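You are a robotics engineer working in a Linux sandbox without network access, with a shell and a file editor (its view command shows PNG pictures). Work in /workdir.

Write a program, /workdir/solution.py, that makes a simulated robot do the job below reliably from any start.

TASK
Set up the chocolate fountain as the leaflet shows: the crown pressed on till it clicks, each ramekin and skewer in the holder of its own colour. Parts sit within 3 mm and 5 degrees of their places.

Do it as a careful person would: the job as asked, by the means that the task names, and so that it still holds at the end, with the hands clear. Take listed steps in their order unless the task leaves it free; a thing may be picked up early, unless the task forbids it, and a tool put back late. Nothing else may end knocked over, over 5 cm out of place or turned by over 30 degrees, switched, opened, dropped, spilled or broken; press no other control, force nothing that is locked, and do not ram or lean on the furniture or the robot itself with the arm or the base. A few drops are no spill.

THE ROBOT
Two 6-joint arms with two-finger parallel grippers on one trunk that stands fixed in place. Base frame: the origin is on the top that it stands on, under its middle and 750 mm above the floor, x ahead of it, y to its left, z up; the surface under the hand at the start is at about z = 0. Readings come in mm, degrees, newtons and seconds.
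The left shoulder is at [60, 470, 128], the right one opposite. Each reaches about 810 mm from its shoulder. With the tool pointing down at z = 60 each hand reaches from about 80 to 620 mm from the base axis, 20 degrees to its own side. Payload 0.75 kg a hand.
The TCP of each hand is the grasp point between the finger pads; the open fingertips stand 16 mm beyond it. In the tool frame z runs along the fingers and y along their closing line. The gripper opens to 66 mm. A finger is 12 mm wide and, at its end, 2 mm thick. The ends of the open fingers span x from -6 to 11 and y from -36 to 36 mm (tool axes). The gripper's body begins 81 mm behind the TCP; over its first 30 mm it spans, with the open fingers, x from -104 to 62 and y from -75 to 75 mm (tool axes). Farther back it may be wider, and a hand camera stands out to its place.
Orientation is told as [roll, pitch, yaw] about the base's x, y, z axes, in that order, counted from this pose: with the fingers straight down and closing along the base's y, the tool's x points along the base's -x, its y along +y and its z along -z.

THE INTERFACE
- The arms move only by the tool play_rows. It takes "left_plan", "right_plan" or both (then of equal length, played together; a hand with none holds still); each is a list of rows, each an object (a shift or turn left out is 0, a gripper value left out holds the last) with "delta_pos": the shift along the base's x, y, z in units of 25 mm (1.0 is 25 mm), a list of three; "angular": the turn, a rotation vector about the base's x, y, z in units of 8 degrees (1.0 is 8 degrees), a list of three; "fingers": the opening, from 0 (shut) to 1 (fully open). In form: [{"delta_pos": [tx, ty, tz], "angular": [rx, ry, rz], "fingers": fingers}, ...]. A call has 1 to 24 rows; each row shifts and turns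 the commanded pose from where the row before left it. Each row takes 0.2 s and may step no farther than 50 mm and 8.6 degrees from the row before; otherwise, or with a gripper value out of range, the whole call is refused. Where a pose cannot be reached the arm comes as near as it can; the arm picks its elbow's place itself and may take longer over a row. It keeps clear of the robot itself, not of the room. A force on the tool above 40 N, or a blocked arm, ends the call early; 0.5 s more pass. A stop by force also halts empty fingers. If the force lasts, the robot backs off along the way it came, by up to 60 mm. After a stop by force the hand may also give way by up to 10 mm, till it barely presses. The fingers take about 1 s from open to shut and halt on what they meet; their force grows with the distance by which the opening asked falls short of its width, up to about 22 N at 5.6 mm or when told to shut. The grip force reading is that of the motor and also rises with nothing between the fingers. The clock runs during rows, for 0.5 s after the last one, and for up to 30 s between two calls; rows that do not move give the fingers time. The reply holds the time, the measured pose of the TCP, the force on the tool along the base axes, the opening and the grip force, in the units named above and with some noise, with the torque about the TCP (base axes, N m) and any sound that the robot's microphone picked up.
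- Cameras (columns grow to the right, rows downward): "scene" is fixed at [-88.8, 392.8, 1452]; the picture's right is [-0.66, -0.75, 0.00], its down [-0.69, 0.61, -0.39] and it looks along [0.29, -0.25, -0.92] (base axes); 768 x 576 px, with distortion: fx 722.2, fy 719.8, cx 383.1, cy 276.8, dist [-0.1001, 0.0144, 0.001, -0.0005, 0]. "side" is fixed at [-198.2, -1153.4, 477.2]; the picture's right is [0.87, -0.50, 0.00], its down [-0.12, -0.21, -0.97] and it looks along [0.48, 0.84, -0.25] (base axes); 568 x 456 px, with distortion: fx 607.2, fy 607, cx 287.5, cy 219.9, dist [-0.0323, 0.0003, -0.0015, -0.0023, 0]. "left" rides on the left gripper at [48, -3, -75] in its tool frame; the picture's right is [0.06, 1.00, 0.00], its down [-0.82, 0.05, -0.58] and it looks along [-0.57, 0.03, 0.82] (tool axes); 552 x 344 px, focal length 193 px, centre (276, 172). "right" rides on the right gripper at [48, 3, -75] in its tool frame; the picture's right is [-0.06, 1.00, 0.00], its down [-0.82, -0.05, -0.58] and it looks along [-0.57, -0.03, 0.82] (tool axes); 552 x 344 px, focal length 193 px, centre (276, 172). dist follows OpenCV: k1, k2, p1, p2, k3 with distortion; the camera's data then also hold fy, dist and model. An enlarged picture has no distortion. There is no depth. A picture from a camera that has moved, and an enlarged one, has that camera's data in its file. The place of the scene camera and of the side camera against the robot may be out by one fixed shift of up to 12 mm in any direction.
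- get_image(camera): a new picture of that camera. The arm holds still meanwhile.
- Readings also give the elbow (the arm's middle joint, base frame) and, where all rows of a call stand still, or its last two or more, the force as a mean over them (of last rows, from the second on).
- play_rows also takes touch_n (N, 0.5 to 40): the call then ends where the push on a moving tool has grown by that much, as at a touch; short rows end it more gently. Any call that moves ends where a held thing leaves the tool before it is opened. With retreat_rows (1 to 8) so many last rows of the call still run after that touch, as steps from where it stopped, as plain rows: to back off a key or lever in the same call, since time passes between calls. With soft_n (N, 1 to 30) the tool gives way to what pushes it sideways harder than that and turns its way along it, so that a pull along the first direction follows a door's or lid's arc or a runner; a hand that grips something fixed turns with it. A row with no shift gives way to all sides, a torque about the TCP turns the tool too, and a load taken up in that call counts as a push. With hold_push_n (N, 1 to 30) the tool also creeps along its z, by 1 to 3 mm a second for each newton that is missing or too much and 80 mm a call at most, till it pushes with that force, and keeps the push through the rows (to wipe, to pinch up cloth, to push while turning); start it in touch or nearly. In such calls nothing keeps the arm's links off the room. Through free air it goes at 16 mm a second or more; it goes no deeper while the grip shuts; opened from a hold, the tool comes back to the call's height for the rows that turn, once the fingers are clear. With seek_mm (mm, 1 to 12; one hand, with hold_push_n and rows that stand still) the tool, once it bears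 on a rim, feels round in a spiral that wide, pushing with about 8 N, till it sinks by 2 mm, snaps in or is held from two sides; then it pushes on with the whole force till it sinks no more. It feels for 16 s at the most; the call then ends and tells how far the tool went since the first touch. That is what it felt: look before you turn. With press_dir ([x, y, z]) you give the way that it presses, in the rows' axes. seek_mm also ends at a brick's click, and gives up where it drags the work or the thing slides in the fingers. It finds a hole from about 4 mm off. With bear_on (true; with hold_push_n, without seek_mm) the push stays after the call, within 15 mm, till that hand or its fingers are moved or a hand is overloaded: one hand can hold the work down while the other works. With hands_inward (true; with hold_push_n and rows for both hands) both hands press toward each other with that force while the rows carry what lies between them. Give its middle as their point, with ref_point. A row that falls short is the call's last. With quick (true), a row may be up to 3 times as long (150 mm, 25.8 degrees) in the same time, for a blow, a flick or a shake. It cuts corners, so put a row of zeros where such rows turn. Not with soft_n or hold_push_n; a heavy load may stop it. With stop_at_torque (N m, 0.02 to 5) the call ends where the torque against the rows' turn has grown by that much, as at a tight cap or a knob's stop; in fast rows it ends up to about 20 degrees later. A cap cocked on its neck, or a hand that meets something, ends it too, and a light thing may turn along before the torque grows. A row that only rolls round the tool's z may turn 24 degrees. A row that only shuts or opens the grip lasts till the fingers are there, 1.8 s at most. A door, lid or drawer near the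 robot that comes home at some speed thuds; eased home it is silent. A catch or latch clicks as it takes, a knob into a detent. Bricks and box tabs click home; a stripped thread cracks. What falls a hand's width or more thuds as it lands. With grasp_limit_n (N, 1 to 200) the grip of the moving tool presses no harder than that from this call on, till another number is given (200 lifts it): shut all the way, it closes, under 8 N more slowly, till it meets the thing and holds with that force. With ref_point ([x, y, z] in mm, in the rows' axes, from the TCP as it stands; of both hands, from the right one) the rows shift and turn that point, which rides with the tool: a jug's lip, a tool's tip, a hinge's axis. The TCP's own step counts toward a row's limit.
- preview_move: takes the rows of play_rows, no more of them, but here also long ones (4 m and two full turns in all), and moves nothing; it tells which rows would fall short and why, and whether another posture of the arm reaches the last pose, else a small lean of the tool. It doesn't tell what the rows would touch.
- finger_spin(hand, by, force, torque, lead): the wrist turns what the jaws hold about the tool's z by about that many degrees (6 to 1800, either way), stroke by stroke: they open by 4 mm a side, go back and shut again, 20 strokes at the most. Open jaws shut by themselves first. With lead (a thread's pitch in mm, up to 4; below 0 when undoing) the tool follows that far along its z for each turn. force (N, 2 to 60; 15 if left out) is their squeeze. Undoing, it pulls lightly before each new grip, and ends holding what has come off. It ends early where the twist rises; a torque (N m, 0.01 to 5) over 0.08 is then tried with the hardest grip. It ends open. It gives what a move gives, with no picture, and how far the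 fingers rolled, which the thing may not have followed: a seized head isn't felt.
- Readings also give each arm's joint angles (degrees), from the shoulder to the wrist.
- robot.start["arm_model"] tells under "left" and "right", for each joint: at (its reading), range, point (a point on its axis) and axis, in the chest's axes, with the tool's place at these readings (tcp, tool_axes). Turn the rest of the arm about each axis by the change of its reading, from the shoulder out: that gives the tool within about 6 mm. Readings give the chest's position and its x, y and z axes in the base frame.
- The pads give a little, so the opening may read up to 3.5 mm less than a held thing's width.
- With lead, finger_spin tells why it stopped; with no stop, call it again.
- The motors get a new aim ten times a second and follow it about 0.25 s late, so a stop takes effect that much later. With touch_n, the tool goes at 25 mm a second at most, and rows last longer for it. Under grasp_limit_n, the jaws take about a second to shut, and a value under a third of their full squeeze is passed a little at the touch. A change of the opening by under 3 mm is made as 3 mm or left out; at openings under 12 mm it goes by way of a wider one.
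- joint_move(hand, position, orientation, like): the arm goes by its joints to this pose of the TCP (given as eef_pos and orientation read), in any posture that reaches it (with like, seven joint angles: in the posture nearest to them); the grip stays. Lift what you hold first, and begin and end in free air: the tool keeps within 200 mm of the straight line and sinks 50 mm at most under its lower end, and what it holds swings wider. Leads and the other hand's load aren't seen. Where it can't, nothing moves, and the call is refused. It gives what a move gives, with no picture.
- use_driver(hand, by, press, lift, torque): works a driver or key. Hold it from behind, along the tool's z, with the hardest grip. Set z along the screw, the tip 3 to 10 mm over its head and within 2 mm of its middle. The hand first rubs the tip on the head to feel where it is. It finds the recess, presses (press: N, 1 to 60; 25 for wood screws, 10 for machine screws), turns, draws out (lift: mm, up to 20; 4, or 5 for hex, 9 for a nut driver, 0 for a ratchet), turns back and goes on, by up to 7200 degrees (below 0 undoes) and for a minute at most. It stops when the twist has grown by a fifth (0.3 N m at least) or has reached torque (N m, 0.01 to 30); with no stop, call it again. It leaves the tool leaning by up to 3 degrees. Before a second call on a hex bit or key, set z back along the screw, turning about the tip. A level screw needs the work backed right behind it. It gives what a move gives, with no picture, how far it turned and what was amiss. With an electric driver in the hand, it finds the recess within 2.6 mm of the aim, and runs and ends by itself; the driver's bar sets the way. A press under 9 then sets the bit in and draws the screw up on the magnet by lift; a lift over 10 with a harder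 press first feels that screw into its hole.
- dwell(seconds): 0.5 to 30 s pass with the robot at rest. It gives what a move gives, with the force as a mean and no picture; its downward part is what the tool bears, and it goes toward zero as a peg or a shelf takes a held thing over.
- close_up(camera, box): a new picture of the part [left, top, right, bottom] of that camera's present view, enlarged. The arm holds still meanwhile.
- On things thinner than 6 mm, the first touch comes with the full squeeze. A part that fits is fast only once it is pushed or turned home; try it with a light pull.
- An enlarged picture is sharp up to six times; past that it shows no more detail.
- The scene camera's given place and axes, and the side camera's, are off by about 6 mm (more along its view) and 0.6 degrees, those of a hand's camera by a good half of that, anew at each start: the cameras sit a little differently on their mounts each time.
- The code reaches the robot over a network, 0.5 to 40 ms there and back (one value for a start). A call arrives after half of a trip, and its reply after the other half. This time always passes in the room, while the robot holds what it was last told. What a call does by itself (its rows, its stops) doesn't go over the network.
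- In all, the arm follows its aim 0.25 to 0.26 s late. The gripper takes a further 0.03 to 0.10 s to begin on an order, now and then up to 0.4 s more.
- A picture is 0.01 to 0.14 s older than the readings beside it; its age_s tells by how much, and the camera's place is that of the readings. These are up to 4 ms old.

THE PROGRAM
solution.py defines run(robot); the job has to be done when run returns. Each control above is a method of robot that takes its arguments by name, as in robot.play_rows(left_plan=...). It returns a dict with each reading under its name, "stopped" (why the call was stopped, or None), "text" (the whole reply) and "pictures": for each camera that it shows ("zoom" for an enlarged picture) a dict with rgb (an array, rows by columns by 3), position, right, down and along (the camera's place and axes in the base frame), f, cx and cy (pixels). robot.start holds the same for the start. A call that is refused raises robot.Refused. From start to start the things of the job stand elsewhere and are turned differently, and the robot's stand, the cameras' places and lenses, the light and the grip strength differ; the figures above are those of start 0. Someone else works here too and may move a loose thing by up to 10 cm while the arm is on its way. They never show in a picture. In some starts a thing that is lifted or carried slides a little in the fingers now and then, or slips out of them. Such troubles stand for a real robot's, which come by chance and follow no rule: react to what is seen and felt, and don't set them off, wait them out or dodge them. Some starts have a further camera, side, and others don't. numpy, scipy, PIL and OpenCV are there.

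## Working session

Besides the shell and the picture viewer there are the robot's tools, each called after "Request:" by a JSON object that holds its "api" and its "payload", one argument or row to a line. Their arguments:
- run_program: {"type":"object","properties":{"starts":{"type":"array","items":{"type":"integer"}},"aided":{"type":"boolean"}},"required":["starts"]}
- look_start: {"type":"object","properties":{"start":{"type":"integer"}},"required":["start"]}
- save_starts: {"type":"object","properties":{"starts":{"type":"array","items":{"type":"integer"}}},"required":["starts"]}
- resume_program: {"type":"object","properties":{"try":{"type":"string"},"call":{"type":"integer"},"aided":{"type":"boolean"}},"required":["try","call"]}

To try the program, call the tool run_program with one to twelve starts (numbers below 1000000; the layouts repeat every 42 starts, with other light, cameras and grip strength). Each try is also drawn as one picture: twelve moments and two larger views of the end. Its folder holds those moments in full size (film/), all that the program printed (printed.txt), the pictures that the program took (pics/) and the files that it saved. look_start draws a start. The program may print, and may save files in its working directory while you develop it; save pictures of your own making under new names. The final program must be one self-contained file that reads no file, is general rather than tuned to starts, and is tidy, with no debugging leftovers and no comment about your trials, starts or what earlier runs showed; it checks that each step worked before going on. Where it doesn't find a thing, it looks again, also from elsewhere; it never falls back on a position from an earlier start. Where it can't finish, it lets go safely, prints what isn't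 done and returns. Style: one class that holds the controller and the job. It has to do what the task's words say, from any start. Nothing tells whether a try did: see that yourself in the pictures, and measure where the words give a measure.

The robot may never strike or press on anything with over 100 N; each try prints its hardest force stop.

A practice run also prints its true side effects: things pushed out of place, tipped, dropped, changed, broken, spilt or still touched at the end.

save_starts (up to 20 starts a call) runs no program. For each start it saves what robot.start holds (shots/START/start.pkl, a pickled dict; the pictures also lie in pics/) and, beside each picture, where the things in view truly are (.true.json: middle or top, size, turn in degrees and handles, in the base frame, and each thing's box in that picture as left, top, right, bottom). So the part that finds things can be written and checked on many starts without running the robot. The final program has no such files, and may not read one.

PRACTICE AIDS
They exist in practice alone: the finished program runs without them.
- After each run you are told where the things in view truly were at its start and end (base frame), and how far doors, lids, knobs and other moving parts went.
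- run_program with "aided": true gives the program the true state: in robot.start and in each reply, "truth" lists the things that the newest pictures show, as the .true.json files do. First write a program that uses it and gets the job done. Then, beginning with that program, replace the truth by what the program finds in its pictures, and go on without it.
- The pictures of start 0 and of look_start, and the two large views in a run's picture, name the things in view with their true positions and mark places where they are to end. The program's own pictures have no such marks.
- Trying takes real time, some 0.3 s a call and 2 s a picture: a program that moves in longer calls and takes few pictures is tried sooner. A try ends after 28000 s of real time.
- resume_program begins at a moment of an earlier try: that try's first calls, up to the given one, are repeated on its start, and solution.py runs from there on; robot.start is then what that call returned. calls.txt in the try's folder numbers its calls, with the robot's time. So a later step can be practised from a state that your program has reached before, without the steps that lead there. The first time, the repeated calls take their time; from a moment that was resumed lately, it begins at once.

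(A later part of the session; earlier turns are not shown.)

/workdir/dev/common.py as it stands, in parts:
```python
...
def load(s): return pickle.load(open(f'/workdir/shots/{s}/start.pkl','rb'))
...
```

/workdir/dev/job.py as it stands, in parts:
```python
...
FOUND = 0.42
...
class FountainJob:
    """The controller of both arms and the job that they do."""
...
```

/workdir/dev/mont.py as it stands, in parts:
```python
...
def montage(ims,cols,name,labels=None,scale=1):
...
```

```bash
cd /workdir/dev && cat > s.sh <<'EOF'
#!/bin/bash
# summary of runs: s.sh RUN [START...]
r=$1; shift
if [ $# = 0 ]; then ds=$(ls -d /workdir/runs/$(printf %03d $r)_*); else ds=$(for s in "$@"; do echo /workdir/runs/$(printf %03d $r)_start$s; done); fi
for d in $ds; do echo "== $(basename $d): $(tail -1 $d/printed.txt | cut -c1-150)"; grep -a 'TROUBLE\|STOP\|NOT SEATED\|LOST\|FOUND\|RELAY\|END\|Traceback\|stir' $d/log.txt | cut -c1-${W:-170} | awk '{k=$2$3$4$5$6$7; if(k!=p||$2=="stir")print; p=k}' | head -${H:-25}; done
EOF
cat > rec.py <<'EOF'
import pickle, numpy as np, cv2, glob
import job as J
def folder(run,start): return '/workdir/runs/%03d_start%d'%(run,start)
def calls(run,start):
    f=open(folder(run,start)+'/calls.pkl','rb'); s=pickle.load(f); C=[]
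    while True:
        try: C.append(pickle.load(f))
        except Exception: break
    return s,C
def picture(C,n):
    p=dict(next(iter(C[n-1][2]['pictures'].values()))); p['rgb']=cv2.imdecode(p['rgb'],1); return p
class Fake:
    class Refused(Exception): pass
def state(run,start,tag):
    s=J.FountainJob.__new__(J.FountainJob); s.__dict__.update(pickle.load(open(folder(run,start)+'/state_%s.pkl'%tag,'rb'))); s.robot=Fake(); s.troubles=(RuntimeError,)
    return s
EOF
cat > m.py <<'EOF'
"""python m.py RUN START cols name name ... : montage of fit overlays"""
import sys,glob,cv2; from mont import montage
d='/workdir/runs/%03d_start%s'%(int(sys.argv[1]),sys.argv[2]); ims=[]
for n in sys.argv[4:]:
    a,_,b=n.partition('_'); ims+=[cv2.imread(f)[...,::-1] for f in sorted(glob.glob('%s/fits/%04d_%s.jpg'%(d,int(a),b or '*')))]
cols=int(sys.argv[3]); montage(ims,cols,'/workdir/dev/m.png',scale=min(1,1500/400/cols))
EOF
H=14 ./s.sh 15; grep -a END /workdir/runs/015*/log.txt
```

```text
== 015_start0: Not in place: skewer - the arm did not arrive
 179   stir to -8 h 2.2 off [ 3.4 -3.3] F [5.0, -4.9, 4.1]
 296   stir to 13 h 21.9 off [ 1.6 -1.7] F [9.5, 15.8, 7.4]
 393 NOT SEATED skewer [ 2.9 -2.6 -2.3] t1.4
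 479 NOT SEATED skewer [ 3.5 -2.6 -2.9] t0.7
 502 NOT SEATED skewer [ 3.4 -2.2 -3.8] t4.2
 524 NOT SEATED skewer [ 2.5 -1.8 -3.9] t2.2
 546 NOT SEATED skewer [ 2.6 -2.4 -3.4] t2.4
 592 NOT SEATED skewer [ 2.4  3.  -2.4] t4.1
 612 NOT SEATED skewer [ 2.7  2.7 -1.1] t5.2
 637 TROUBLE RuntimeError('the arm did not arrive') < install fetch close_in approach travel
 728 END 1093s cpu 60s mem 477MB
== 015_start3: Not in place: ramekin, ramekin, ramekin, basin, auger, tower, large tier, medium tier, small tier, crown, skewer, skewer, skewer, skewer, skewer, skew
  57 LOST ramekin [ 342.6 -227.    12.4] t0.7
  57 TROUBLE RuntimeError('the ramekin is not where it was') < install fetch close_in
  62 LOST skewer [ 508.  -129.    25.8] t0.9
  78 FOUND skewer [ 523.1 -414.3   19.1] t7.7 1
  80 FOUND ramekin [322.2  43.7  -4.1] t0.6 0
  80 NOT SEATED ramekin [ -0.3   0.5 -28.1] t0.6
  80   RELAY None None 22.8s
  80 LOST ramekin [322.2  43.7  -4.1] t0.6
  80 TROUBLE RuntimeError('no grip suits the ramekin') < install fetch
  85 FOUND ramekin [322.7  43.1  -5.8] t0.2 0
  85 NOT SEATED ramekin [  0.1  -0.1 -29.8] t0.2
  85   RELAY None None 22.7s
  85 LOST ramekin [322.7  43.1  -5.8] t0.2
  85 TROUBLE RuntimeError('no grip suits the ramekin') < install fetch
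== 015_start4: Not in place: skewer, skewer, skewer, skewer, skewer - the arm did not arrive
 166   stir to -8 h 3.9 off [ 2.2 -4.5] F [6.9, -11.6, 9.6]
 306   stir to 0 h 2.8 off [0.3 0.6] F [9.7, 16.7, 5.0]
 369 LOST skewer [358.7 138.6  20.8] t1.0
 369 NOT SEATED skewer None
 372 FOUND skewer [365.  132.5  19.6] t19.4 0
 372 NOT SEATED skewer [ 9.9 -9.8 -4.4] t19.4
 380 TROUBLE RuntimeError('the grip on the skewer failed') < install fetch close_in
 385 TROUBLE RuntimeError('the arm did not arrive') < recover park travel
 385 NOT SEATED skewer [  8.6 -32.    3.6] t54.5
 389 TROUBLE RuntimeError('the arm did not arrive') < install fetch close_in approach travel
 393 NOT SEATED skewer [  8.6 -32.    3.6] t54.5
 397 TROUBLE RuntimeError('the arm did not arrive') < install fetch close_in approach travel
 402 NOT SEATED skewer [  8.6 -32.    3.6] t54.5
 406 TROUBLE RuntimeError('the arm did not arrive') < install fetch close_in approach travel
== 015_start40: Not in place: ramekin, basin, auger, tower, large tier, medium tier, small tier, crown, skewer, skewer, skewer, skewer, skewer, skewer - no grip suits
 114 LOST ramekin [ 265.5 -290.    12.6] t0.6
 114 TROUBLE RuntimeError('the ramekin is not where it was') < install fetch close_in
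 123 FOUND ramekin [243.7 159.9  -5. ] t0.8 2
 123 NOT SEATED ramekin [  0.4  -0.3 -29. ] t0.8
 123   RELAY None None 23.3s
 123 LOST ramekin [243.7 159.9  -5. ] t0.8
 123 TROUBLE RuntimeError('no grip suits the ramekin') < install fetch
 129 FOUND ramekin [244.5 160.6  -7.6] t0.2 2
 129 NOT SEATED ramekin [ -0.3   0.5 -31.6] t0.2
 129   RELAY None None 27.8s
 129 LOST ramekin [244.5 160.6  -7.6] t0.2
 129 TROUBLE RuntimeError('no grip suits the ramekin') < install fetch
 135 FOUND ramekin [243.7 159.9  -5. ] t0.8 2
 135 NOT SEATED ramekin [  0.4  -0.3 -29. ] t0.8
== 015_start5: Not in place: ramekin, ramekin, ramekin, basin, auger, tower, large tier, medium tier, small tier, crown, skewer, skewer, skewer, skewer, skewer, skew
  80 TROUBLE RuntimeError('the grip on the ramekin failed') < install fetch close_in
  84 TROUBLE RuntimeError('the arm did not arrive') < recover park travel
 165 END 271s cpu 30s mem 479MB
== 015_start8: Not in place: skewer, skewer, skewer - no clear way
 102   stir to -3 h 1.4 off [0.6 1.2] F [-0.1, 1.5, 10.4]
 319   stir to 0 h 2.6 off [-0.1 -0.4] F [5.6, 11.6, 2.5]
 429 TROUBLE RuntimeError('the arm did not arrive') < install hand_over park travel
 431 STOP stopped in row 4 (right hand): the force on the tool passed its limit at 40 N (the readings are from after the stop); the commanded pose is now the measured one
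 431 TROUBLE RuntimeError('the arm was stopped: stopped in row 4 (right hand): the force on the tool passed its limit at 40 N (the readings are from after the stop); the 
 437 TROUBLE RuntimeError('the arm did not arrive') < recover park travel
 440 TROUBLE RuntimeError('the skewer is not over its place') < install place
 448 LOST skewer [497.1 162.6 167.6] t6.3
 451 TROUBLE RuntimeError('no clear way') < recover park travel route
 451 TROUBLE RuntimeError('no clear way') < install find_again park travel route
 453 TROUBLE RuntimeError('no clear way') < recover park travel route
 453 TROUBLE RuntimeError('no clear way') < install find_again park travel route
 455 TROUBLE RuntimeError('no clear way') < recover park travel route
 455 TROUBLE RuntimeError('no clear way') < install find_again park travel route
/workdir/runs/015_start0/log.txt: 728 END 1093s cpu 60s mem 477MB
/workdir/runs/015_start3/log.txt: 126 END 572s cpu 258s mem 480MB
/workdir/runs/015_start4/log.txt: 463 END 800s cpu 41s mem 468MB
/workdir/runs/015_start40/log.txt: 179 END 673s cpu 249s mem 475MB
/workdir/runs/015_start5/log.txt: 165 END 271s cpu 30s mem 479MB
/workdir/runs/015_start8/log.txt: 467 END 809s cpu 56s mem 449MB
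```

```bash
cd /workdir/dev && sed -n 268,312p src/d_job.py
```

```text
        for arm in self.arms.values():
            centres, radii = self.spheres(arm, self.joints(arm), arm.opening)
            local = apply(inverse(view.frame), centres)
            for (x, y), radius in zip(pixels(view, local), (radii + 8) * view.focal / local[:, 2]):
                cv2.circle(view.mask, (int(x), int(y)), int(radius), 1, -1)

    def others(self, things):
        return bodies(other for other in self.fixtures + self.parts
                      if other.frame is not None and not among(other, things))

    def fit_part(self, view, part, frame, shift, tilt):
        """Fits a part that lies within about shift mm and tilt degrees of frame; the fit holds its pose."""
        fits, threaded = [], part.kind == "auger"
        for spin in np.arange(6 if threaded else 1) * np.pi / 3:
            guess = frame @ pose(turn(2, spin))
            fits.append(locate(view, [(SHAPES[part.kind], guess)], middle(part.kind, guess),
                               doubt_of(guess, shift, tilt, 25 if threaded else 0.1), self.others([part])))
            fits[-1].frame = fits[-1].move @ guess
        return max(fits, key=lambda fit: fit.merit)

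    def look_at(self, camera, part, shift, tilt, view=None):
        """Finds a part again near where it should be.  False if it doesn't show there."""
        view = view or self.take_view(camera, outline(part), 10 + 3 * shift)
        fit = self.fit_part(view, part, part.frame, shift, tilt)
        if fit.score < FOUND + 0.15:
            wider = self.fit_part(view, part, part.frame, 2.5 * shift, 3 * tilt)
            fit = wider if wider.score > fit.score + 0.05 else fit
        if fit.score >= FOUND:
            part.frame = fit.frame
        return fit.score >= FOUND

    def look_in_hand(self, arm, view=None):
        """Measures how the part really sits between the fingers, in which it may have slid or swung."""
        part = arm.part
        if self.reading[arm.side + "_opening"] < arm.opening - 6:
            raise RuntimeError("the " + part.kind + " slipped out")
        part.frame = self.tool(arm) @ arm.hold
        view = view or self.take_view(arm.side, outline(part), 20)
        tool = view.frame @ inverse(arm.mount)
        part.frame = tool @ arm.hold
        if not self.look_at(arm.side, part, 1.5, 2.5, view):
            swung = [tool @ twist(np.r_[0, 0, 0, 0, swing * DEG, 0], np.array([3, 0, 8])) @ arm.hold
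                     for swing in range(-60, 61, 15)]
            fit = max((self.fit_part(view, part, frame, 5, 6) for frame in swung), key=lambda fit: fit.score)
            if fit.score < FOUND:
```

```bash
cd /workdir/dev && cat > t19.py <<'EOF'
import sys; from rec import *
np.set_printoptions(precision=1,suppress=True,linewidth=200)
run,st=int(sys.argv[1]),int(sys.argv[2]); s,C=calls(run,st)
for n in range(int(sys.argv[3]),int(sys.argv[4])+1):
    name,kw,r=C[n-1]
    if name!='play_rows': print(n,name); continue
    side='left' if 'left_plan' in kw else 'right'; rows=kw[side+'_plan']
    print(n,side,len(rows),'t %.1f'%r['time'],np.array(r[side+'_joint angles'])[[0,1,3,4,5,6]]*J.JOINT_SIGNS[side],np.array(r[side+'_eef_pos']),np.array(r[side+'_orientation']),r[side+'_opening'],np.array(r[side+'_ft_force']),r['stopped'])
    extra=[l for l in r['text'].splitlines() if not any(l.startswith(k) for k in('time','left_','right_','chest'))]
    if extra: print('     ',' | '.join(extra)[:400])
EOF
sed -n '/^ *7[0-9] /,/^ *9[0-2] /p' /workdir/runs/015_start5/log.txt | cut -c1-200 | head -30; python t19.py 15 5 72 88
```

```text
  70    fit look_at right ramekin 0.92 n202 [ 194.5 -346.8    8.4] t22.7 moved [ 0.8 -1.4  0.2] 0.4deg
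  79   settle 6 [ -6.2 -10.2  62.2]
  80   grip 0 -> 0.0
  80 TROUBLE RuntimeError('the grip on the ramekin failed') < install fetch close_in
  84 TROUBLE RuntimeError('the arm did not arrive') < recover park travel
  84 INSTALL ramekin [ 194.5 -346.8    8.4] t22.7 164s
  84   plan ('right', 10, 0.8) 0.2s
  88 TROUBLE RuntimeError('the arm did not arrive') < install fetch close_in approach travel
  92 TROUBLE RuntimeError('the arm did not arrive') < recover park travel
72 right 4 t 110.4 [ 67.2 -50.1 157.4 -17.4  59.5 -20.1] [ 162.8 -358.7   90. ] [-19.9  -5.5  95.3] 66.0 [1.2 4.5 5.4] None
      right hand out of reach, approached as far as the arm can: row 1 (row 1: the arm would meet the robot's body; short by 6.0 mm and 1.0 degrees) | right joints allow a turn about the tool's z of: [90.0, 0.0]
73 right 8 t 111.5 [ 67.5 -49.7 156.8 -17.6  61.5 -19. ] [ 162.1 -362.4   91.5] [-19.4  -4.2  94.1] 66.0 [-2.7 -2.5  3.1] None
      right hand out of reach, approached as far as the arm can: row 3 (row 3: the arm would meet the robot's body; short by 8.0 mm and 0.0 degrees) | right joints allow a turn about the tool's z of: [90.0, 0.0]
74 right 16 t 114.9 [ 64.9 -49.9 155.7 -17.7  62.9 -19.9] [ 167.9 -366.8   97.3] [-19.6  -3.8  92. ] 66.0 [-1.9 -0.7  6.2] None
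      right hand out of reach, approached as far as the arm can: row 14 (row 14: the arm would meet the robot's body; short by 4.0 mm and 0.0 degrees) | right joints allow a turn about the tool's z of: [90.0, 0.0]
75 right 19 t 119.2 [ 65.5 -49.9 155.7 -18.   63.  -17.6] [ 167.6 -366.3   97.4] [-19.6  -4.3  90.5] 66.0 [0.3 0.7 6.1] None
      right joints allow a turn about the tool's z of: [90.0, 0.0]
76 right 19 t 123.5 [ 65.5 -50.  155.9 -17.8  63.1 -17.9] [ 166.5 -367.4   96.6] [-19.4  -4.2  90.6] 66.0 [0.  4.7 5.6] None
      right joints allow a turn about the tool's z of: [90.0, 0.0]
77 right 18 t 127.7 [ 64.9 -50.2 155.7 -17.8  63.3 -18.4] [ 168.  -368.2   98. ] [-19.6  -4.2  90.5] 66.0 [-2.5 -0.7  5.7] None
      right joints allow a turn about the tool's z of: [90.0, 0.0]
78 right 19 t 132.0 [ 65.2 -50.  155.6 -17.8  63.3 -17.9] [ 167.4 -367.1   98.6] [-19.5  -4.4  90.3] 66.0 [-3.5 -0.6  5.9] None
      right joints allow a turn about the tool's z of: [90.0, 0.0]
79 right 19 t 136.4 [ 65.1 -49.3 155.6 -17.7  62.4 -17.8] [ 168.1 -364.9   96.7] [-19.4  -4.5  90.3] 66.0 [-3.2 -0.1  5.7] None
      right joints allow a turn about the tool's z of: [90.0, 0.0]
80 right 1 t 137.9 [ 65.3 -49.2 155.8 -18.1  62.4 -17.3] [ 168.4 -365.6   95.8] [-19.6  -4.3  90.2] 0.0 [-0.3 -2.2  4.4] None
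      right joints allow a turn about the tool's z of: [190.0, -120.0]
81 right 1 t 139.4 [ 65.1 -49.1 155.8 -17.9  62.3 -17.8] [ 168.  -366.    95.1] [-19.4  -4.1  90.4] 66.0 [2.1 5.  2.8] None
      right joints allow a turn about the tool's z of: [90.0, 0.0]
82 right 24 t 144.8 [-53.1  -9.5  69.3   1.2 115.9  -2.7] [ 233.2 -694.6  385.3] [  0.8  -4.3 -49.9] 66.0 [ -4.4   6.7 -11.2] None
      right joints allow a turn about the tool's z of: [170.0, -170.0]
83 right 2 t 145.7 [-55.5  -8.1  67.    1.8 117.3  -2.4] [ 227.1 -703.1  389.1] [  1.3  -3.9 -52.4] 66.0 [-1.4  3.8 -5.4] None
      right joints allow a turn about the tool's z of: [170.0, -170.0]
84 right 7 t 146.7 [-56.3  -5.1  54.4   1.8 125.5  -1.2] [ 218.6 -699.   428.6] [  1.3  -5.3 -54.1] 66.0 [ -5.6   7.5 -14.7] None
      right hand out of reach, approached as far as the arm can: row 2 (row 2: joint 5 at its end (1 is at the shoulder); short by 25.0 mm and 1.0 degrees) | right joints allow a turn about the tool's z of: [170.0, -170.0]
85 right 24 t 147.6 [-56.4  -4.9  54.    1.8 125.8  -1.2] [ 218.1 -698.7  429.9] [  1.3  -5.3 -54.2] 66.0 [ -4.8   8.7 -15. ] None
      right hand out of reach, approached as far as the arm can: row 1 (row 1: joint 5 at its end (1 is at the shoulder); short by 43.0 mm and 1.0 degrees) | right joints allow a turn about the tool's z of: [170.0, -170.0]
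86 right 5 t 149.2 [-66.  -15.6  75.9   6.  114.3 -27.6] [ 180.9 -696.   384. ] [  2.   -7.4 -35.9] 66.0 [ 4.2 -8.6 11.1] None
      right joints allow a turn about the tool's z of: [200.0, -140.0]
87 right 24 t 150.3 [-67.2  -2.3  53.1   5.2 125.5 -12.7] [ 186.8 -733.8  421.2] [  3.1  -4.6 -51.6] 66.0 [ -2.8   9.4 -14.8] None
      right hand out of reach, approached as far as the arm can: row 3 (row 3: joint 5 at its end (1 is at the shoulder); short by 28.0 mm and 8.0 degrees) | right joints allow a turn about the tool's z of: [180.0, -160.0]
88 right 12 t 153.2 [-105.1  -40.5  121.3   14.   108.1 -125.1] [  74.6 -593.   251. ] [ -1.1 -16.2  23.5] 66.0 [0.3 0.1 4.1] None
      right joints allow a turn about the tool's z of: [300.0, -50.0]
```

```bash
cd /workdir/dev && awk '$1>=615 && $1<=640' /workdir/runs/015_start0/log.txt | cut -c1-200; python t19.py 15 0 628 640
```

```text
 620   settle 4 [-0.6 -0.7  0.5]
 621   grip 0 -> 10.6
 623    fit look_at right skewer 0.82 n83 [443.2 -37.3  77. ] t4.1 moved [ 0.1 -0.2  0.2] 0.6deg
 624   travel right [48. 32. 50.  1. 77. -1.] err [ 0.4 -0.7  0.7]
 625    fit look_at right skewer 0.69 n81 [442.3 -39.1  76. ] t0.5 moved [ 0.2  0.4 -0.5] 0.3deg
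 625    locate align plate score 0.71 n 267 [ 0.1 -0.1 -0.3] [ 0.15 -0.23  0.08] sd [0.19 0.23 0.48]
 627   push to 36 h 35.0 off [-0.3  0.9] F [16.8, 19.2, 4.4]
 628    fit look_at right skewer 0.71 n79 [442.1 -37.6  58.8] t0.1 moved [ 0.3  0.2 -0.3] 0.2deg
 628    locate align plate score 0.70 n 249 [ 0.  -0.1  0.2] [ 0.11 -0.28  0.05] sd [0.18 0.21 0.38]
 628   settle 0 [-0.1  0.9  0.5]
 629   push to 22 h 23.6 off [0.3 0.1] F [14.8, 18.8, 4.1]
 630   push to 4 h 5.5 off [0.3 0.5] F [12.9, 14.4, 4.4]
 631   push to -4 h -1.6 off [0.1 0.1] F [-2.8, -3.7, 1.5]
 635    locate align plate score 0.67 n 264 [ 0.1  0.1 -0.1] [ 0.13 -0.34 -0.05] sd [0.16 0.16 0.31]
 635    fit look_at right skewer 0.78 n79 [444.4 -36.   22.1] t2.3 moved [-0.1  0.3 -0.3] 2.2deg
 635 DONE skewer [ 1.4  2.  -1.9] t2.3
 635 INSTALL skewer [ 500.5 -305.9   23.3] t3.5 994s
 635   plan None 0.6s
 635   plan ('right', 90, 0.4) 0.2s
 637 TROUBLE RuntimeError('the arm did not arrive') < install fetch close_in approach travel
628 close_up
629 right 5 t 790.0 [49.5 30.7 58.4 -2.  67.3  0.7] [444.8 -30.4 177.3] [ -1.9 -23.6  49.5] 10.6 [14.8 18.8  4.1] None
      right joints allow a turn about the tool's z of: [170.0, -170.0]
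630 right 6 t 791.7 [49.5 30.6 62.1 -2.  63.6  0.8] [444.4 -30.4 159.2] [ -1.8 -23.8  49.5] 10.6 [12.9 14.4  4.4] None
      right joints allow a turn about the tool's z of: [170.0, -170.0]
631 right 4 t 793.0 [49.4 30.7 63.3 -2.  62.5  0.9] [444.3 -30.6 152.1] [ -1.8 -23.7  49.4] 10.6 [-2.8 -3.7  1.5] None
      right joints allow a turn about the tool's z of: [170.0, -170.0]
632 right 2 t 793.9 [49.4 30.7 63.3 -2.  62.5  0.9] [444.3 -30.5 152. ] [ -1.8 -23.6  49.4] 10.6 [2.6 3.4 0. ] None
      right joints allow a turn about the tool's z of: [170.0, -170.0]
633 right 1 t 794.8 [49.5 30.7 63.9 -2.  62.1  0.9] [443.6 -31.1 148.7] [ -1.8 -23.4  49.4] 23.9 [ 1.   1.3 -1.6] None
      right joints allow a turn about the tool's z of: [170.0, -170.0]
634 right 7 t 796.7 [49.5 28.2 59.3 -2.  69.2  0.8] [437.4 -38.3 193.7] [ -1.8 -23.4  49.3] 23.9 [ 2.7  3.  -6. ] None
      right joints allow a turn about the tool's z of: [170.0, -170.0]
635 close_up
636 right 24 t 800.3 [ 30.9 -13.2 119.3   8.9   0.8 -10.9] [ 461.7 -228.8  293.3] [ -6.5 -73.2  37.8] 23.9 [9.7 5.7 2.2] None
      right hand out of reach, approached as far as the arm can: row 10 (row 10: the arm can't take that pose from this posture; short by 5.0 mm and 1.0 degrees) | right joints allow a turn about the tool's z of: [350.0, -340.0]
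637 right 17 t 804.2 [ 30.  -15.9 122.5  19.1   0.9 -19.8] [ 451.7 -242.6  287.2] [ -1.8 -72.6  32.2] 23.9 [ 1.5 -2.2  5.9] None
      right joints allow a turn about the tool's z of: [310.0, -110.0]
638 right 1 t 805.0 [ 30.  -15.9 122.6  18.7   0.9 -19.6] [ 451.6 -242.6  287. ] [ -2.4 -72.5  32.8] 23.9 [ 1.6 -1.7  5. ] None
      right joints allow a turn about the tool's z of: [310.0, -110.0]
639 right 21 t 805.9 [ 30.  -15.8 122.6  19.3   0.9 -20.2] [ 451.6 -242.4  286.3] [ -2.3 -72.5  32.7] 23.9 [-1.2 -1.4  1.9] None
      right hand out of reach, approached as far as the arm can: row 1 (row 1: the arm can't take that pose from this posture; short by 37.0 mm and 6.0 degrees) | right joints allow a turn about the tool's z of: [270.0, -140.0]
640 right 24 t 806.9 [ 30.4 -15.  122.4  18.8   0.9 -19.9] [ 452.9 -238.9  280.8] [ -3.1 -71.8  33.9] 23.9 [-8.3 -3.7 -3.7] None
      right hand out of reach, approached as far as the arm can: row 1 (row 1: the arm can't take that pose from this posture; short by 37.0 mm and 7.0 degrees) | right joints allow a turn about the tool's z of: [350.0, -350.0]
```

```bash
cd /workdir/dev && awk '$1>=155 && $1<=172' /workdir/runs/015_start4/log.txt | cut -c1-170; echo; awk '$1>=338 && $1<=381' /workdir/runs/015_start4/log.txt | cut -c1-170; python - <<'EOF'
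from rec import *
s,C=calls(15,5); print(C[83][2].keys())
EOF
```

```text
 156    fit look_at left auger 0.71 n204 [445.2 393.7  61.4] t0.6 moved [ 1.7 -0.6  1.9] 1.0deg
 157   travel left [-58.  21.  57.   0.  81.  -0.] err [-0.  -0.7 -0. ]
 158    fit look_at left auger 0.49 n214 [346.5  23.  118. ] t0.4 moved [ 0.2 -0.4  0.9] 0.5deg
 158    fit look_at left auger 0.49 n215 [346.2  23.3 119.8] t0.4 moved [ 0.1 -0.1  2.6] 0.5deg
 158    locate align plate score 0.66 n 405 [-0.1 -0.8 -0.7] [ 0.04  0.14 -0.35] sd [0.12 0.15 0.22]
 160   push to 20 h 19.6 off [1.3 0.5] F [8.9, -14.8, 6.0]
 161    fit look_at left auger 0.51 n209 [347.8  23.8  99.9] t0.4 moved [-0.2  0.3 -0.8] 0.5deg
 161    fit look_at left auger 0.51 n211 [347.8  23.9 100.3] t0.2 moved [-0.1  0.1 -0.4] 0.2deg
 161    locate align plate score 0.67 n 443 [-0.   0.1 -1.1] [ 0.19  0.23 -0.26] sd [0.1  0.11 0.17]
 162   settle 1 [ 0.4 -0.5  2.6]
 163   push to 6 h 3.6 off [ 0.1 -0.9] F [9.4, -15.9, 5.1]
 164   push to -4 h 4.1 off [ 0.8 -1.2] F [7.8, -11.1, 7.8]
 165   push to -10 h 3.9 off [ 3.4 -5.6] F [-1.3, 1.6, 12.7]
 166   stir to -8 h 3.9 off [ 2.2 -4.5] F [6.9, -11.6, 9.6]
 170    locate align plate score 0.66 n 528 [-0.1 -0.3  1.2] [ 0.14  0.09 -0.35] sd [0.07 0.08 0.15]
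 170    fit look_at left auger 0.49 n241 [346.2  22.9  84.4] t0.6 moved [-2.   2.2 -1.4] 2.1deg
 170    fit look_at left auger 0.50 n243 [346.2  22.8  84.2] t0.5 moved [-2.1  2.3 -1.6] 2.1deg
 170 DONE auger [-1.4  0.5  2.4] t0.6
 170 INSTALL tower [ 362.5 -177.8   12.5] t0.3 347s
 170   plan ('right', 40, 1.0) 0.6s
 171   travel left [ 50. -15.  85.   0. 100.   0.] err [1.9 0.9 0.6]

 339   settle 1 [0.1 0.  0.7]
 340   grip 0 -> 10.4
 342    fit look_at right skewer 0.85 n65 [ 458.4 -194.7   63.9] t3.8 moved [-0.2  0.4 -0.5] 1.1deg
 343   travel right [ 76.  -2. 130.  10. -38.  -6.] err [-0.6 -0.3 -2.1]
 344    fit look_at right skewer 0.85 n69 [197.   -0.1 146.7] t0.8 moved [-0.1 -0.6 -1. ] 1.0deg
 344   plan ('left', 20, 1.3) 0.2s
 345   travel left [-68.  20.  47. -13.  99.  38.] err [ 1.3 -1.   1.3]
 346    fit look_at left skewer 0.76 n108 [194.   -2.1 148.4] t1.6 moved [-1.8 -0.2  1.6] 2.0deg
 351   settle 3 [-0.1 -0.1 -0.1]
 352   grip 0 -> 10.6
 355   travel right [-50. -15.  85.   0. 100.   0.] err [-2.9  4.7  1. ]
 356    fit look_at left skewer 0.82 n79 [193.1  -2.1 148.5] t1.2 moved [-0.5 -2.5 -0. ] 0.6deg
 357   travel left [-48.   3.  94.  -1.  63.   2.] err [ 0.  -0.7  0.5]
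 358    fit look_at left skewer 0.56 n75 [353.4 141.9  76.2] t0.8 moved [-0.3  0.2  0.1] 0.4deg
 358    fit look_at left skewer 0.62 n74 [361.5 133.7  77. ] t8.1 moved [ 1.7 -1.8  0.3] 7.9deg
 358    locate align plate score 0.63 n 483 [ 0.5 -0.3 -0.7] [ 0.    0.19 -0.03] sd [0.13 0.13 0.24]
 360   push to 36 h 36.2 off [ 0.2 -0.1] F [1.4, -0.7, 4.7]
 361    fit look_at left skewer 0.81 n77 [355.  143.4  59.2] t0.4 moved [ 0.1  0.  -0.6] 0.6deg
 361    locate align plate score 0.66 n 472 [ 0.3 -0.   0.5] [ 0.04  0.27 -0.08] sd [0.12 0.12 0.23]
 361   settle 0 [ 0.6 -0.1  1.1]
 362   push to 22 h 22.5 off [ 0.1 -0.7] F [1.2, -1.0, 4.9]
 363   push to 4 h 4.6 off [ 0.2 -0.2] F [1.1, -1.3, 4.7]
 364   push to -4 h -2.1 off [-0.3  0. ] F [-0.2, 0.6, 5.5]
 365   push to -10 h -3.2 off [ 3.9 -4.2] F [3.6, -2.4, 11.8]
 369    locate align plate score 0.67 n 458 [-0.6  0.   0.1] [-0.01  0.17 -0.06] sd [0.09 0.1  0.22]
 369    fit look_at left skewer 0.35 n72 [362.2 142.   20.9] t1.6 moved [2.8 3.7 0.1] 0.7deg
 369    fit look_at left skewer 0.40 n75 [364.5 140.6  22.4] t3.8 moved [3.1 3.7 1.5] 2.8deg
 369 LOST skewer [358.7 138.6  20.8] t1.0
 369 NOT SEATED skewer None
 369 INSTALL skewer None 711s
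 370   travel left [ 50. -15.  85.   0. 100.   0.] err [ 1.1 -0.8 -0. ]
 371    fit find_again scene skewer 0.86 n57 [365.  132.5  19.6] t19.4 moved [-11.5   3.4  -4.8] 18.5deg
 372    fit find_again scene skewer 0.85 n57 [371.8 140.8  14.6] t20.3 moved [ -4.9   3.2 -13.4] 20.3deg
 372 FOUND skewer [365.  132.5  19.6] t19.4 0
 372 NOT SEATED skewer [ 9.9 -9.8 -4.4] t19.4
 372   plan ('left', 15, 0.2) 0.1s
 373   travel left [-53. -10. 117.   9.  41.   3.] err [1.4 1.9 1.1]
 374    fit look_at left skewer 0.23 n86 [367.7 133.   22.1] t17.6 moved [ 3.7 -1.8  3.2] 2.4deg
 374    fit look_at left skewer 0.58 n52 [368.8 123.9  21.4] t38.5 moved [-3.9 11.1 -8.5] 21.1deg
 375   travel left [-40. -22. 141. 125. -16. -94.] err [-3.5 -0.4 -2.7]
 376    fit look_at left skewer 0.25 n98 [360.1 121.3  20.1] t35.8 moved [-3.8 -1.8  0.6] 4.7deg
 376    fit look_at left skewer 0.46 n61 [363.8 110.3  27.6] t54.5 moved [-0.6  3.7 -6.7] 19.9deg
 379   settle 1 [-0.3 -0.8 -0. ]
 380   grip 0 -> 0.0
 380 TROUBLE RuntimeError('the grip on the skewer failed') < install fetch close_in
dict_keys(['stopped', 'text', 'time', 'left_eef_pos', 'left_orientation', 'left_ft_force', 'left_torque', 'left_opening', 'left_grasp_force', 'left_joint angles', 'left_elbow', 'right_eef_pos', 'right_orientation', 'right_ft_force', 'right_torque', 'right_opening', 'right_grasp_force', 'right_joint angles', 'right_elbow', 'right hand out of reach, approached as far as the arm can', "right joints allow a turn about the tool's z of", 'chest position', 'chest axes'])
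```

```bash
cd /workdir/dev && python m.py 15 4 4 358 361 369 371 && ls /workdir/runs/015_start4 /workdir/runs/015_start4/film; cat /workdir/runs/015_start4/*.txt | grep -a -i 'true\|truth' | head -5
```

```text
/workdir/runs/015_start4:
calls.pkl
calls.txt
film
film.png
fits
log.txt
pics
printed.txt
solution.py
state_0059.pkl
state_0079.pkl
state_0100.pkl
state_0120.pkl
state_0145.pkl
state_0170.pkl
state_0207.pkl
state_0236.pkl
state_0261.pkl
state_0288.pkl
state_0312.pkl
state_0333.pkl
state_0369.pkl
state_0380t.pkl
state_0385.pkl
state_0385t.pkl
state_0389t.pkl
state_0393.pkl
state_0393t.pkl
state_0397t.pkl
state_0402.pkl
state_0402t.pkl
state_0406t.pkl
state_0411.pkl
state_0411t.pkl
state_0416t.pkl
state_0421.pkl
state_0421t.pkl
state_0426t.pkl
state_0431.pkl
state_0431t.pkl
state_0435t.pkl
state_0440.pkl
state_0440t.pkl
state_0444t.pkl
state_0449.pkl
state_0449t.pkl
state_0453t.pkl
state_0459t.pkl
state_0463t.pkl

/workdir/runs/015_start4/film:
00_0s.png
01_28s.png
02_69s.png
03_96s.png
04_121s.png
05_157s.png
06_222s.png
07_283s.png
08_351s.png
09_435s.png
10_603s.png
11_674s.png
```

View /workdir/dev/m.png

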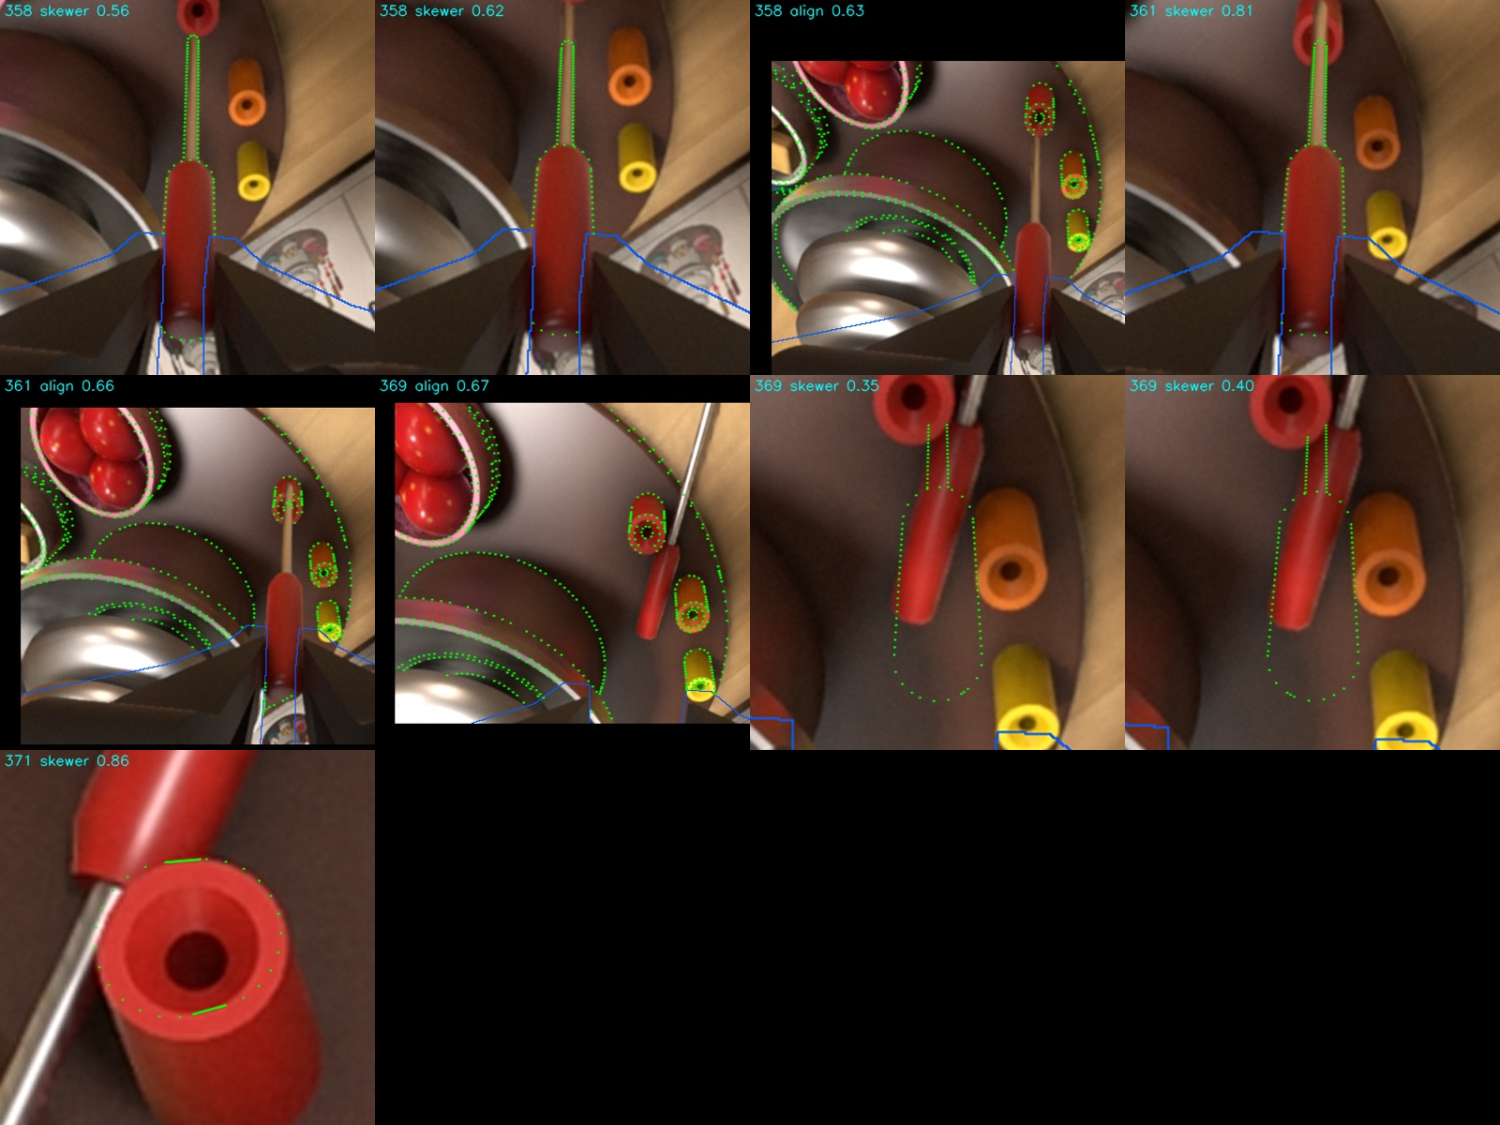

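```bash
cd /workdir/dev && awk '$1>=54 && $1<=80' /workdir/runs/015_start3/log.txt | cut -c1-170; python m.py 15 3 4 61 62 64 78 80
```

```text
  54    fit search scene ramekin 0.94 n197 [ 252.6 -239.1   11.9] t0.4 moved [-0.   0.1  0.3] 0.3deg
  55    fit search scene crown 0.80 n257 [ 470.4 -484.5   19.2] t0.8 moved [-1.8  2.9  4.7] 0.3deg
  55 SURVEY rack [ 510.9 -225.6    0. ] t0.0 81s
  55    ramekin (array([ 342., -227.,   34.]), 1) [0.43 0.27 0.3 ] 0
  55    ramekin (array([ 320., -406.,   22.]), 0) [0.35 0.34 0.31] 1
  55    ramekin (array([ 253., -239.,   33.]), 0) [0.17 0.43 0.41] 2
  55    basin (array([455., 209.,  32.]), 0)  None
  55    auger (array([497., 346.,  87.]), 0)  None
  55    tower (array([ 424., -216.,   77.]), 0)  None
  55    large tier (array([306., 402.,  36.]), 10)  None
  55    medium tier (array([304., 182.,  26.]), 0)  None
  55    small tier (array([ 417., -317.,   24.]), 0)  None
  55    crown (array([ 478., -496.,   14.]), 1)  None
  55    skewer (array([ 509., -129.,   90.]), 1) [0.37 0.34 0.29] 2
  55    skewer None None None
  55    skewer (array([ 510., -207.,   89.]), 1) [0.25 0.51 0.22] 3
  55    skewer (array([ 512., -243.,   88.]), 4) [0.65 0.2  0.15] 0
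  55    skewer (array([ 511., -285.,   88.]), 1) [0.37 0.21 0.43] 5
  55    skewer (array([ 510., -324.,   87.]), 4) [0.48 0.41 0.1 ] 1
  55 INSTALL ramekin [ 342.6 -227.    12.4] t0.7 81s
  55   plan ('right', 15, 0.5) 0.2s
  56   travel right [ 41.  -3. 120.  -1.  48.   1.] err [-0.6  0.1 -0.5]
  57    fit look_at right ramekin 0.11 n204 [ 345.9 -233.5   14.7] t1.4 moved [ 3.  -7.   2.3] 1.4deg
  57    fit look_at right ramekin 0.13 n209 [ 342.3 -217.2   18.1] t13.3 moved [4.8 9.7 5.1] 13.7deg
  57 LOST ramekin [ 342.6 -227.    12.4] t0.7
  57 TROUBLE RuntimeError('the ramekin is not where it was') < install fetch close_in
  59   travel right [-50. -15.  85.   0. 100.   0.] err [-1.3  0.1  0.4]
  60    locate review_base plate score 0.82 n 600 [ 0.  0. -0.] [ 0.    0.   -0.01] sd [0.08 0.07 0.1 ]
  61    fit review scene skewer 0.28 n53 [ 506.9 -132.2   25.8] t3.1 moved [-0.5 -0.5 -0.1] 2.4deg
  62    fit review scene skewer 0.20 n97 [ 508.8 -128.3   24.8] t2.7 moved [-0.1  3.3 -1.1] 2.4deg
  62 LOST skewer [ 508.  -129.    25.8] t0.9
  63 INSTALL ramekin None 96s
  64    fit find_again scene skewer 0.32 n106 [ 504.7 -128.9   31.3] t9.9 moved [ 5.  -6.3  4.6] 9.5deg
  65    fit find_again scene skewer 0.30 n91 [489.  61.  14.] t5.8 moved [ -1.3   7.  -10.4] 5.8deg
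  78    fit search scene skewer 0.78 n107 [ 523.1 -414.3   19.1] t7.7 moved [ 0.2 -0.4  1.9] 1.4deg
  78 FOUND skewer [ 523.1 -414.3   19.1] t7.7 1
  79    fit find_again scene ramekin 0.04 n203 [ 343.5 -224.9   12.7] t1.3 moved [0.7 1.6 0.3] 1.3deg
  80    fit find_again scene ramekin 0.94 n159 [322.2  43.7  -4.1] t0.6 moved [ -0.2   0.3 -28.1] 0.6deg
  80 FOUND ramekin [322.2  43.7  -4.1] t0.6 0
  80 NOT SEATED ramekin [ -0.3   0.5 -28.1] t0.6
  80   plan None 0.9s
  80   RELAY None None 22.8s
  80 LOST ramekin [322.2  43.7  -4.1] t0.6
  80 TROUBLE RuntimeError('no grip suits the ramekin') < install fetch
```

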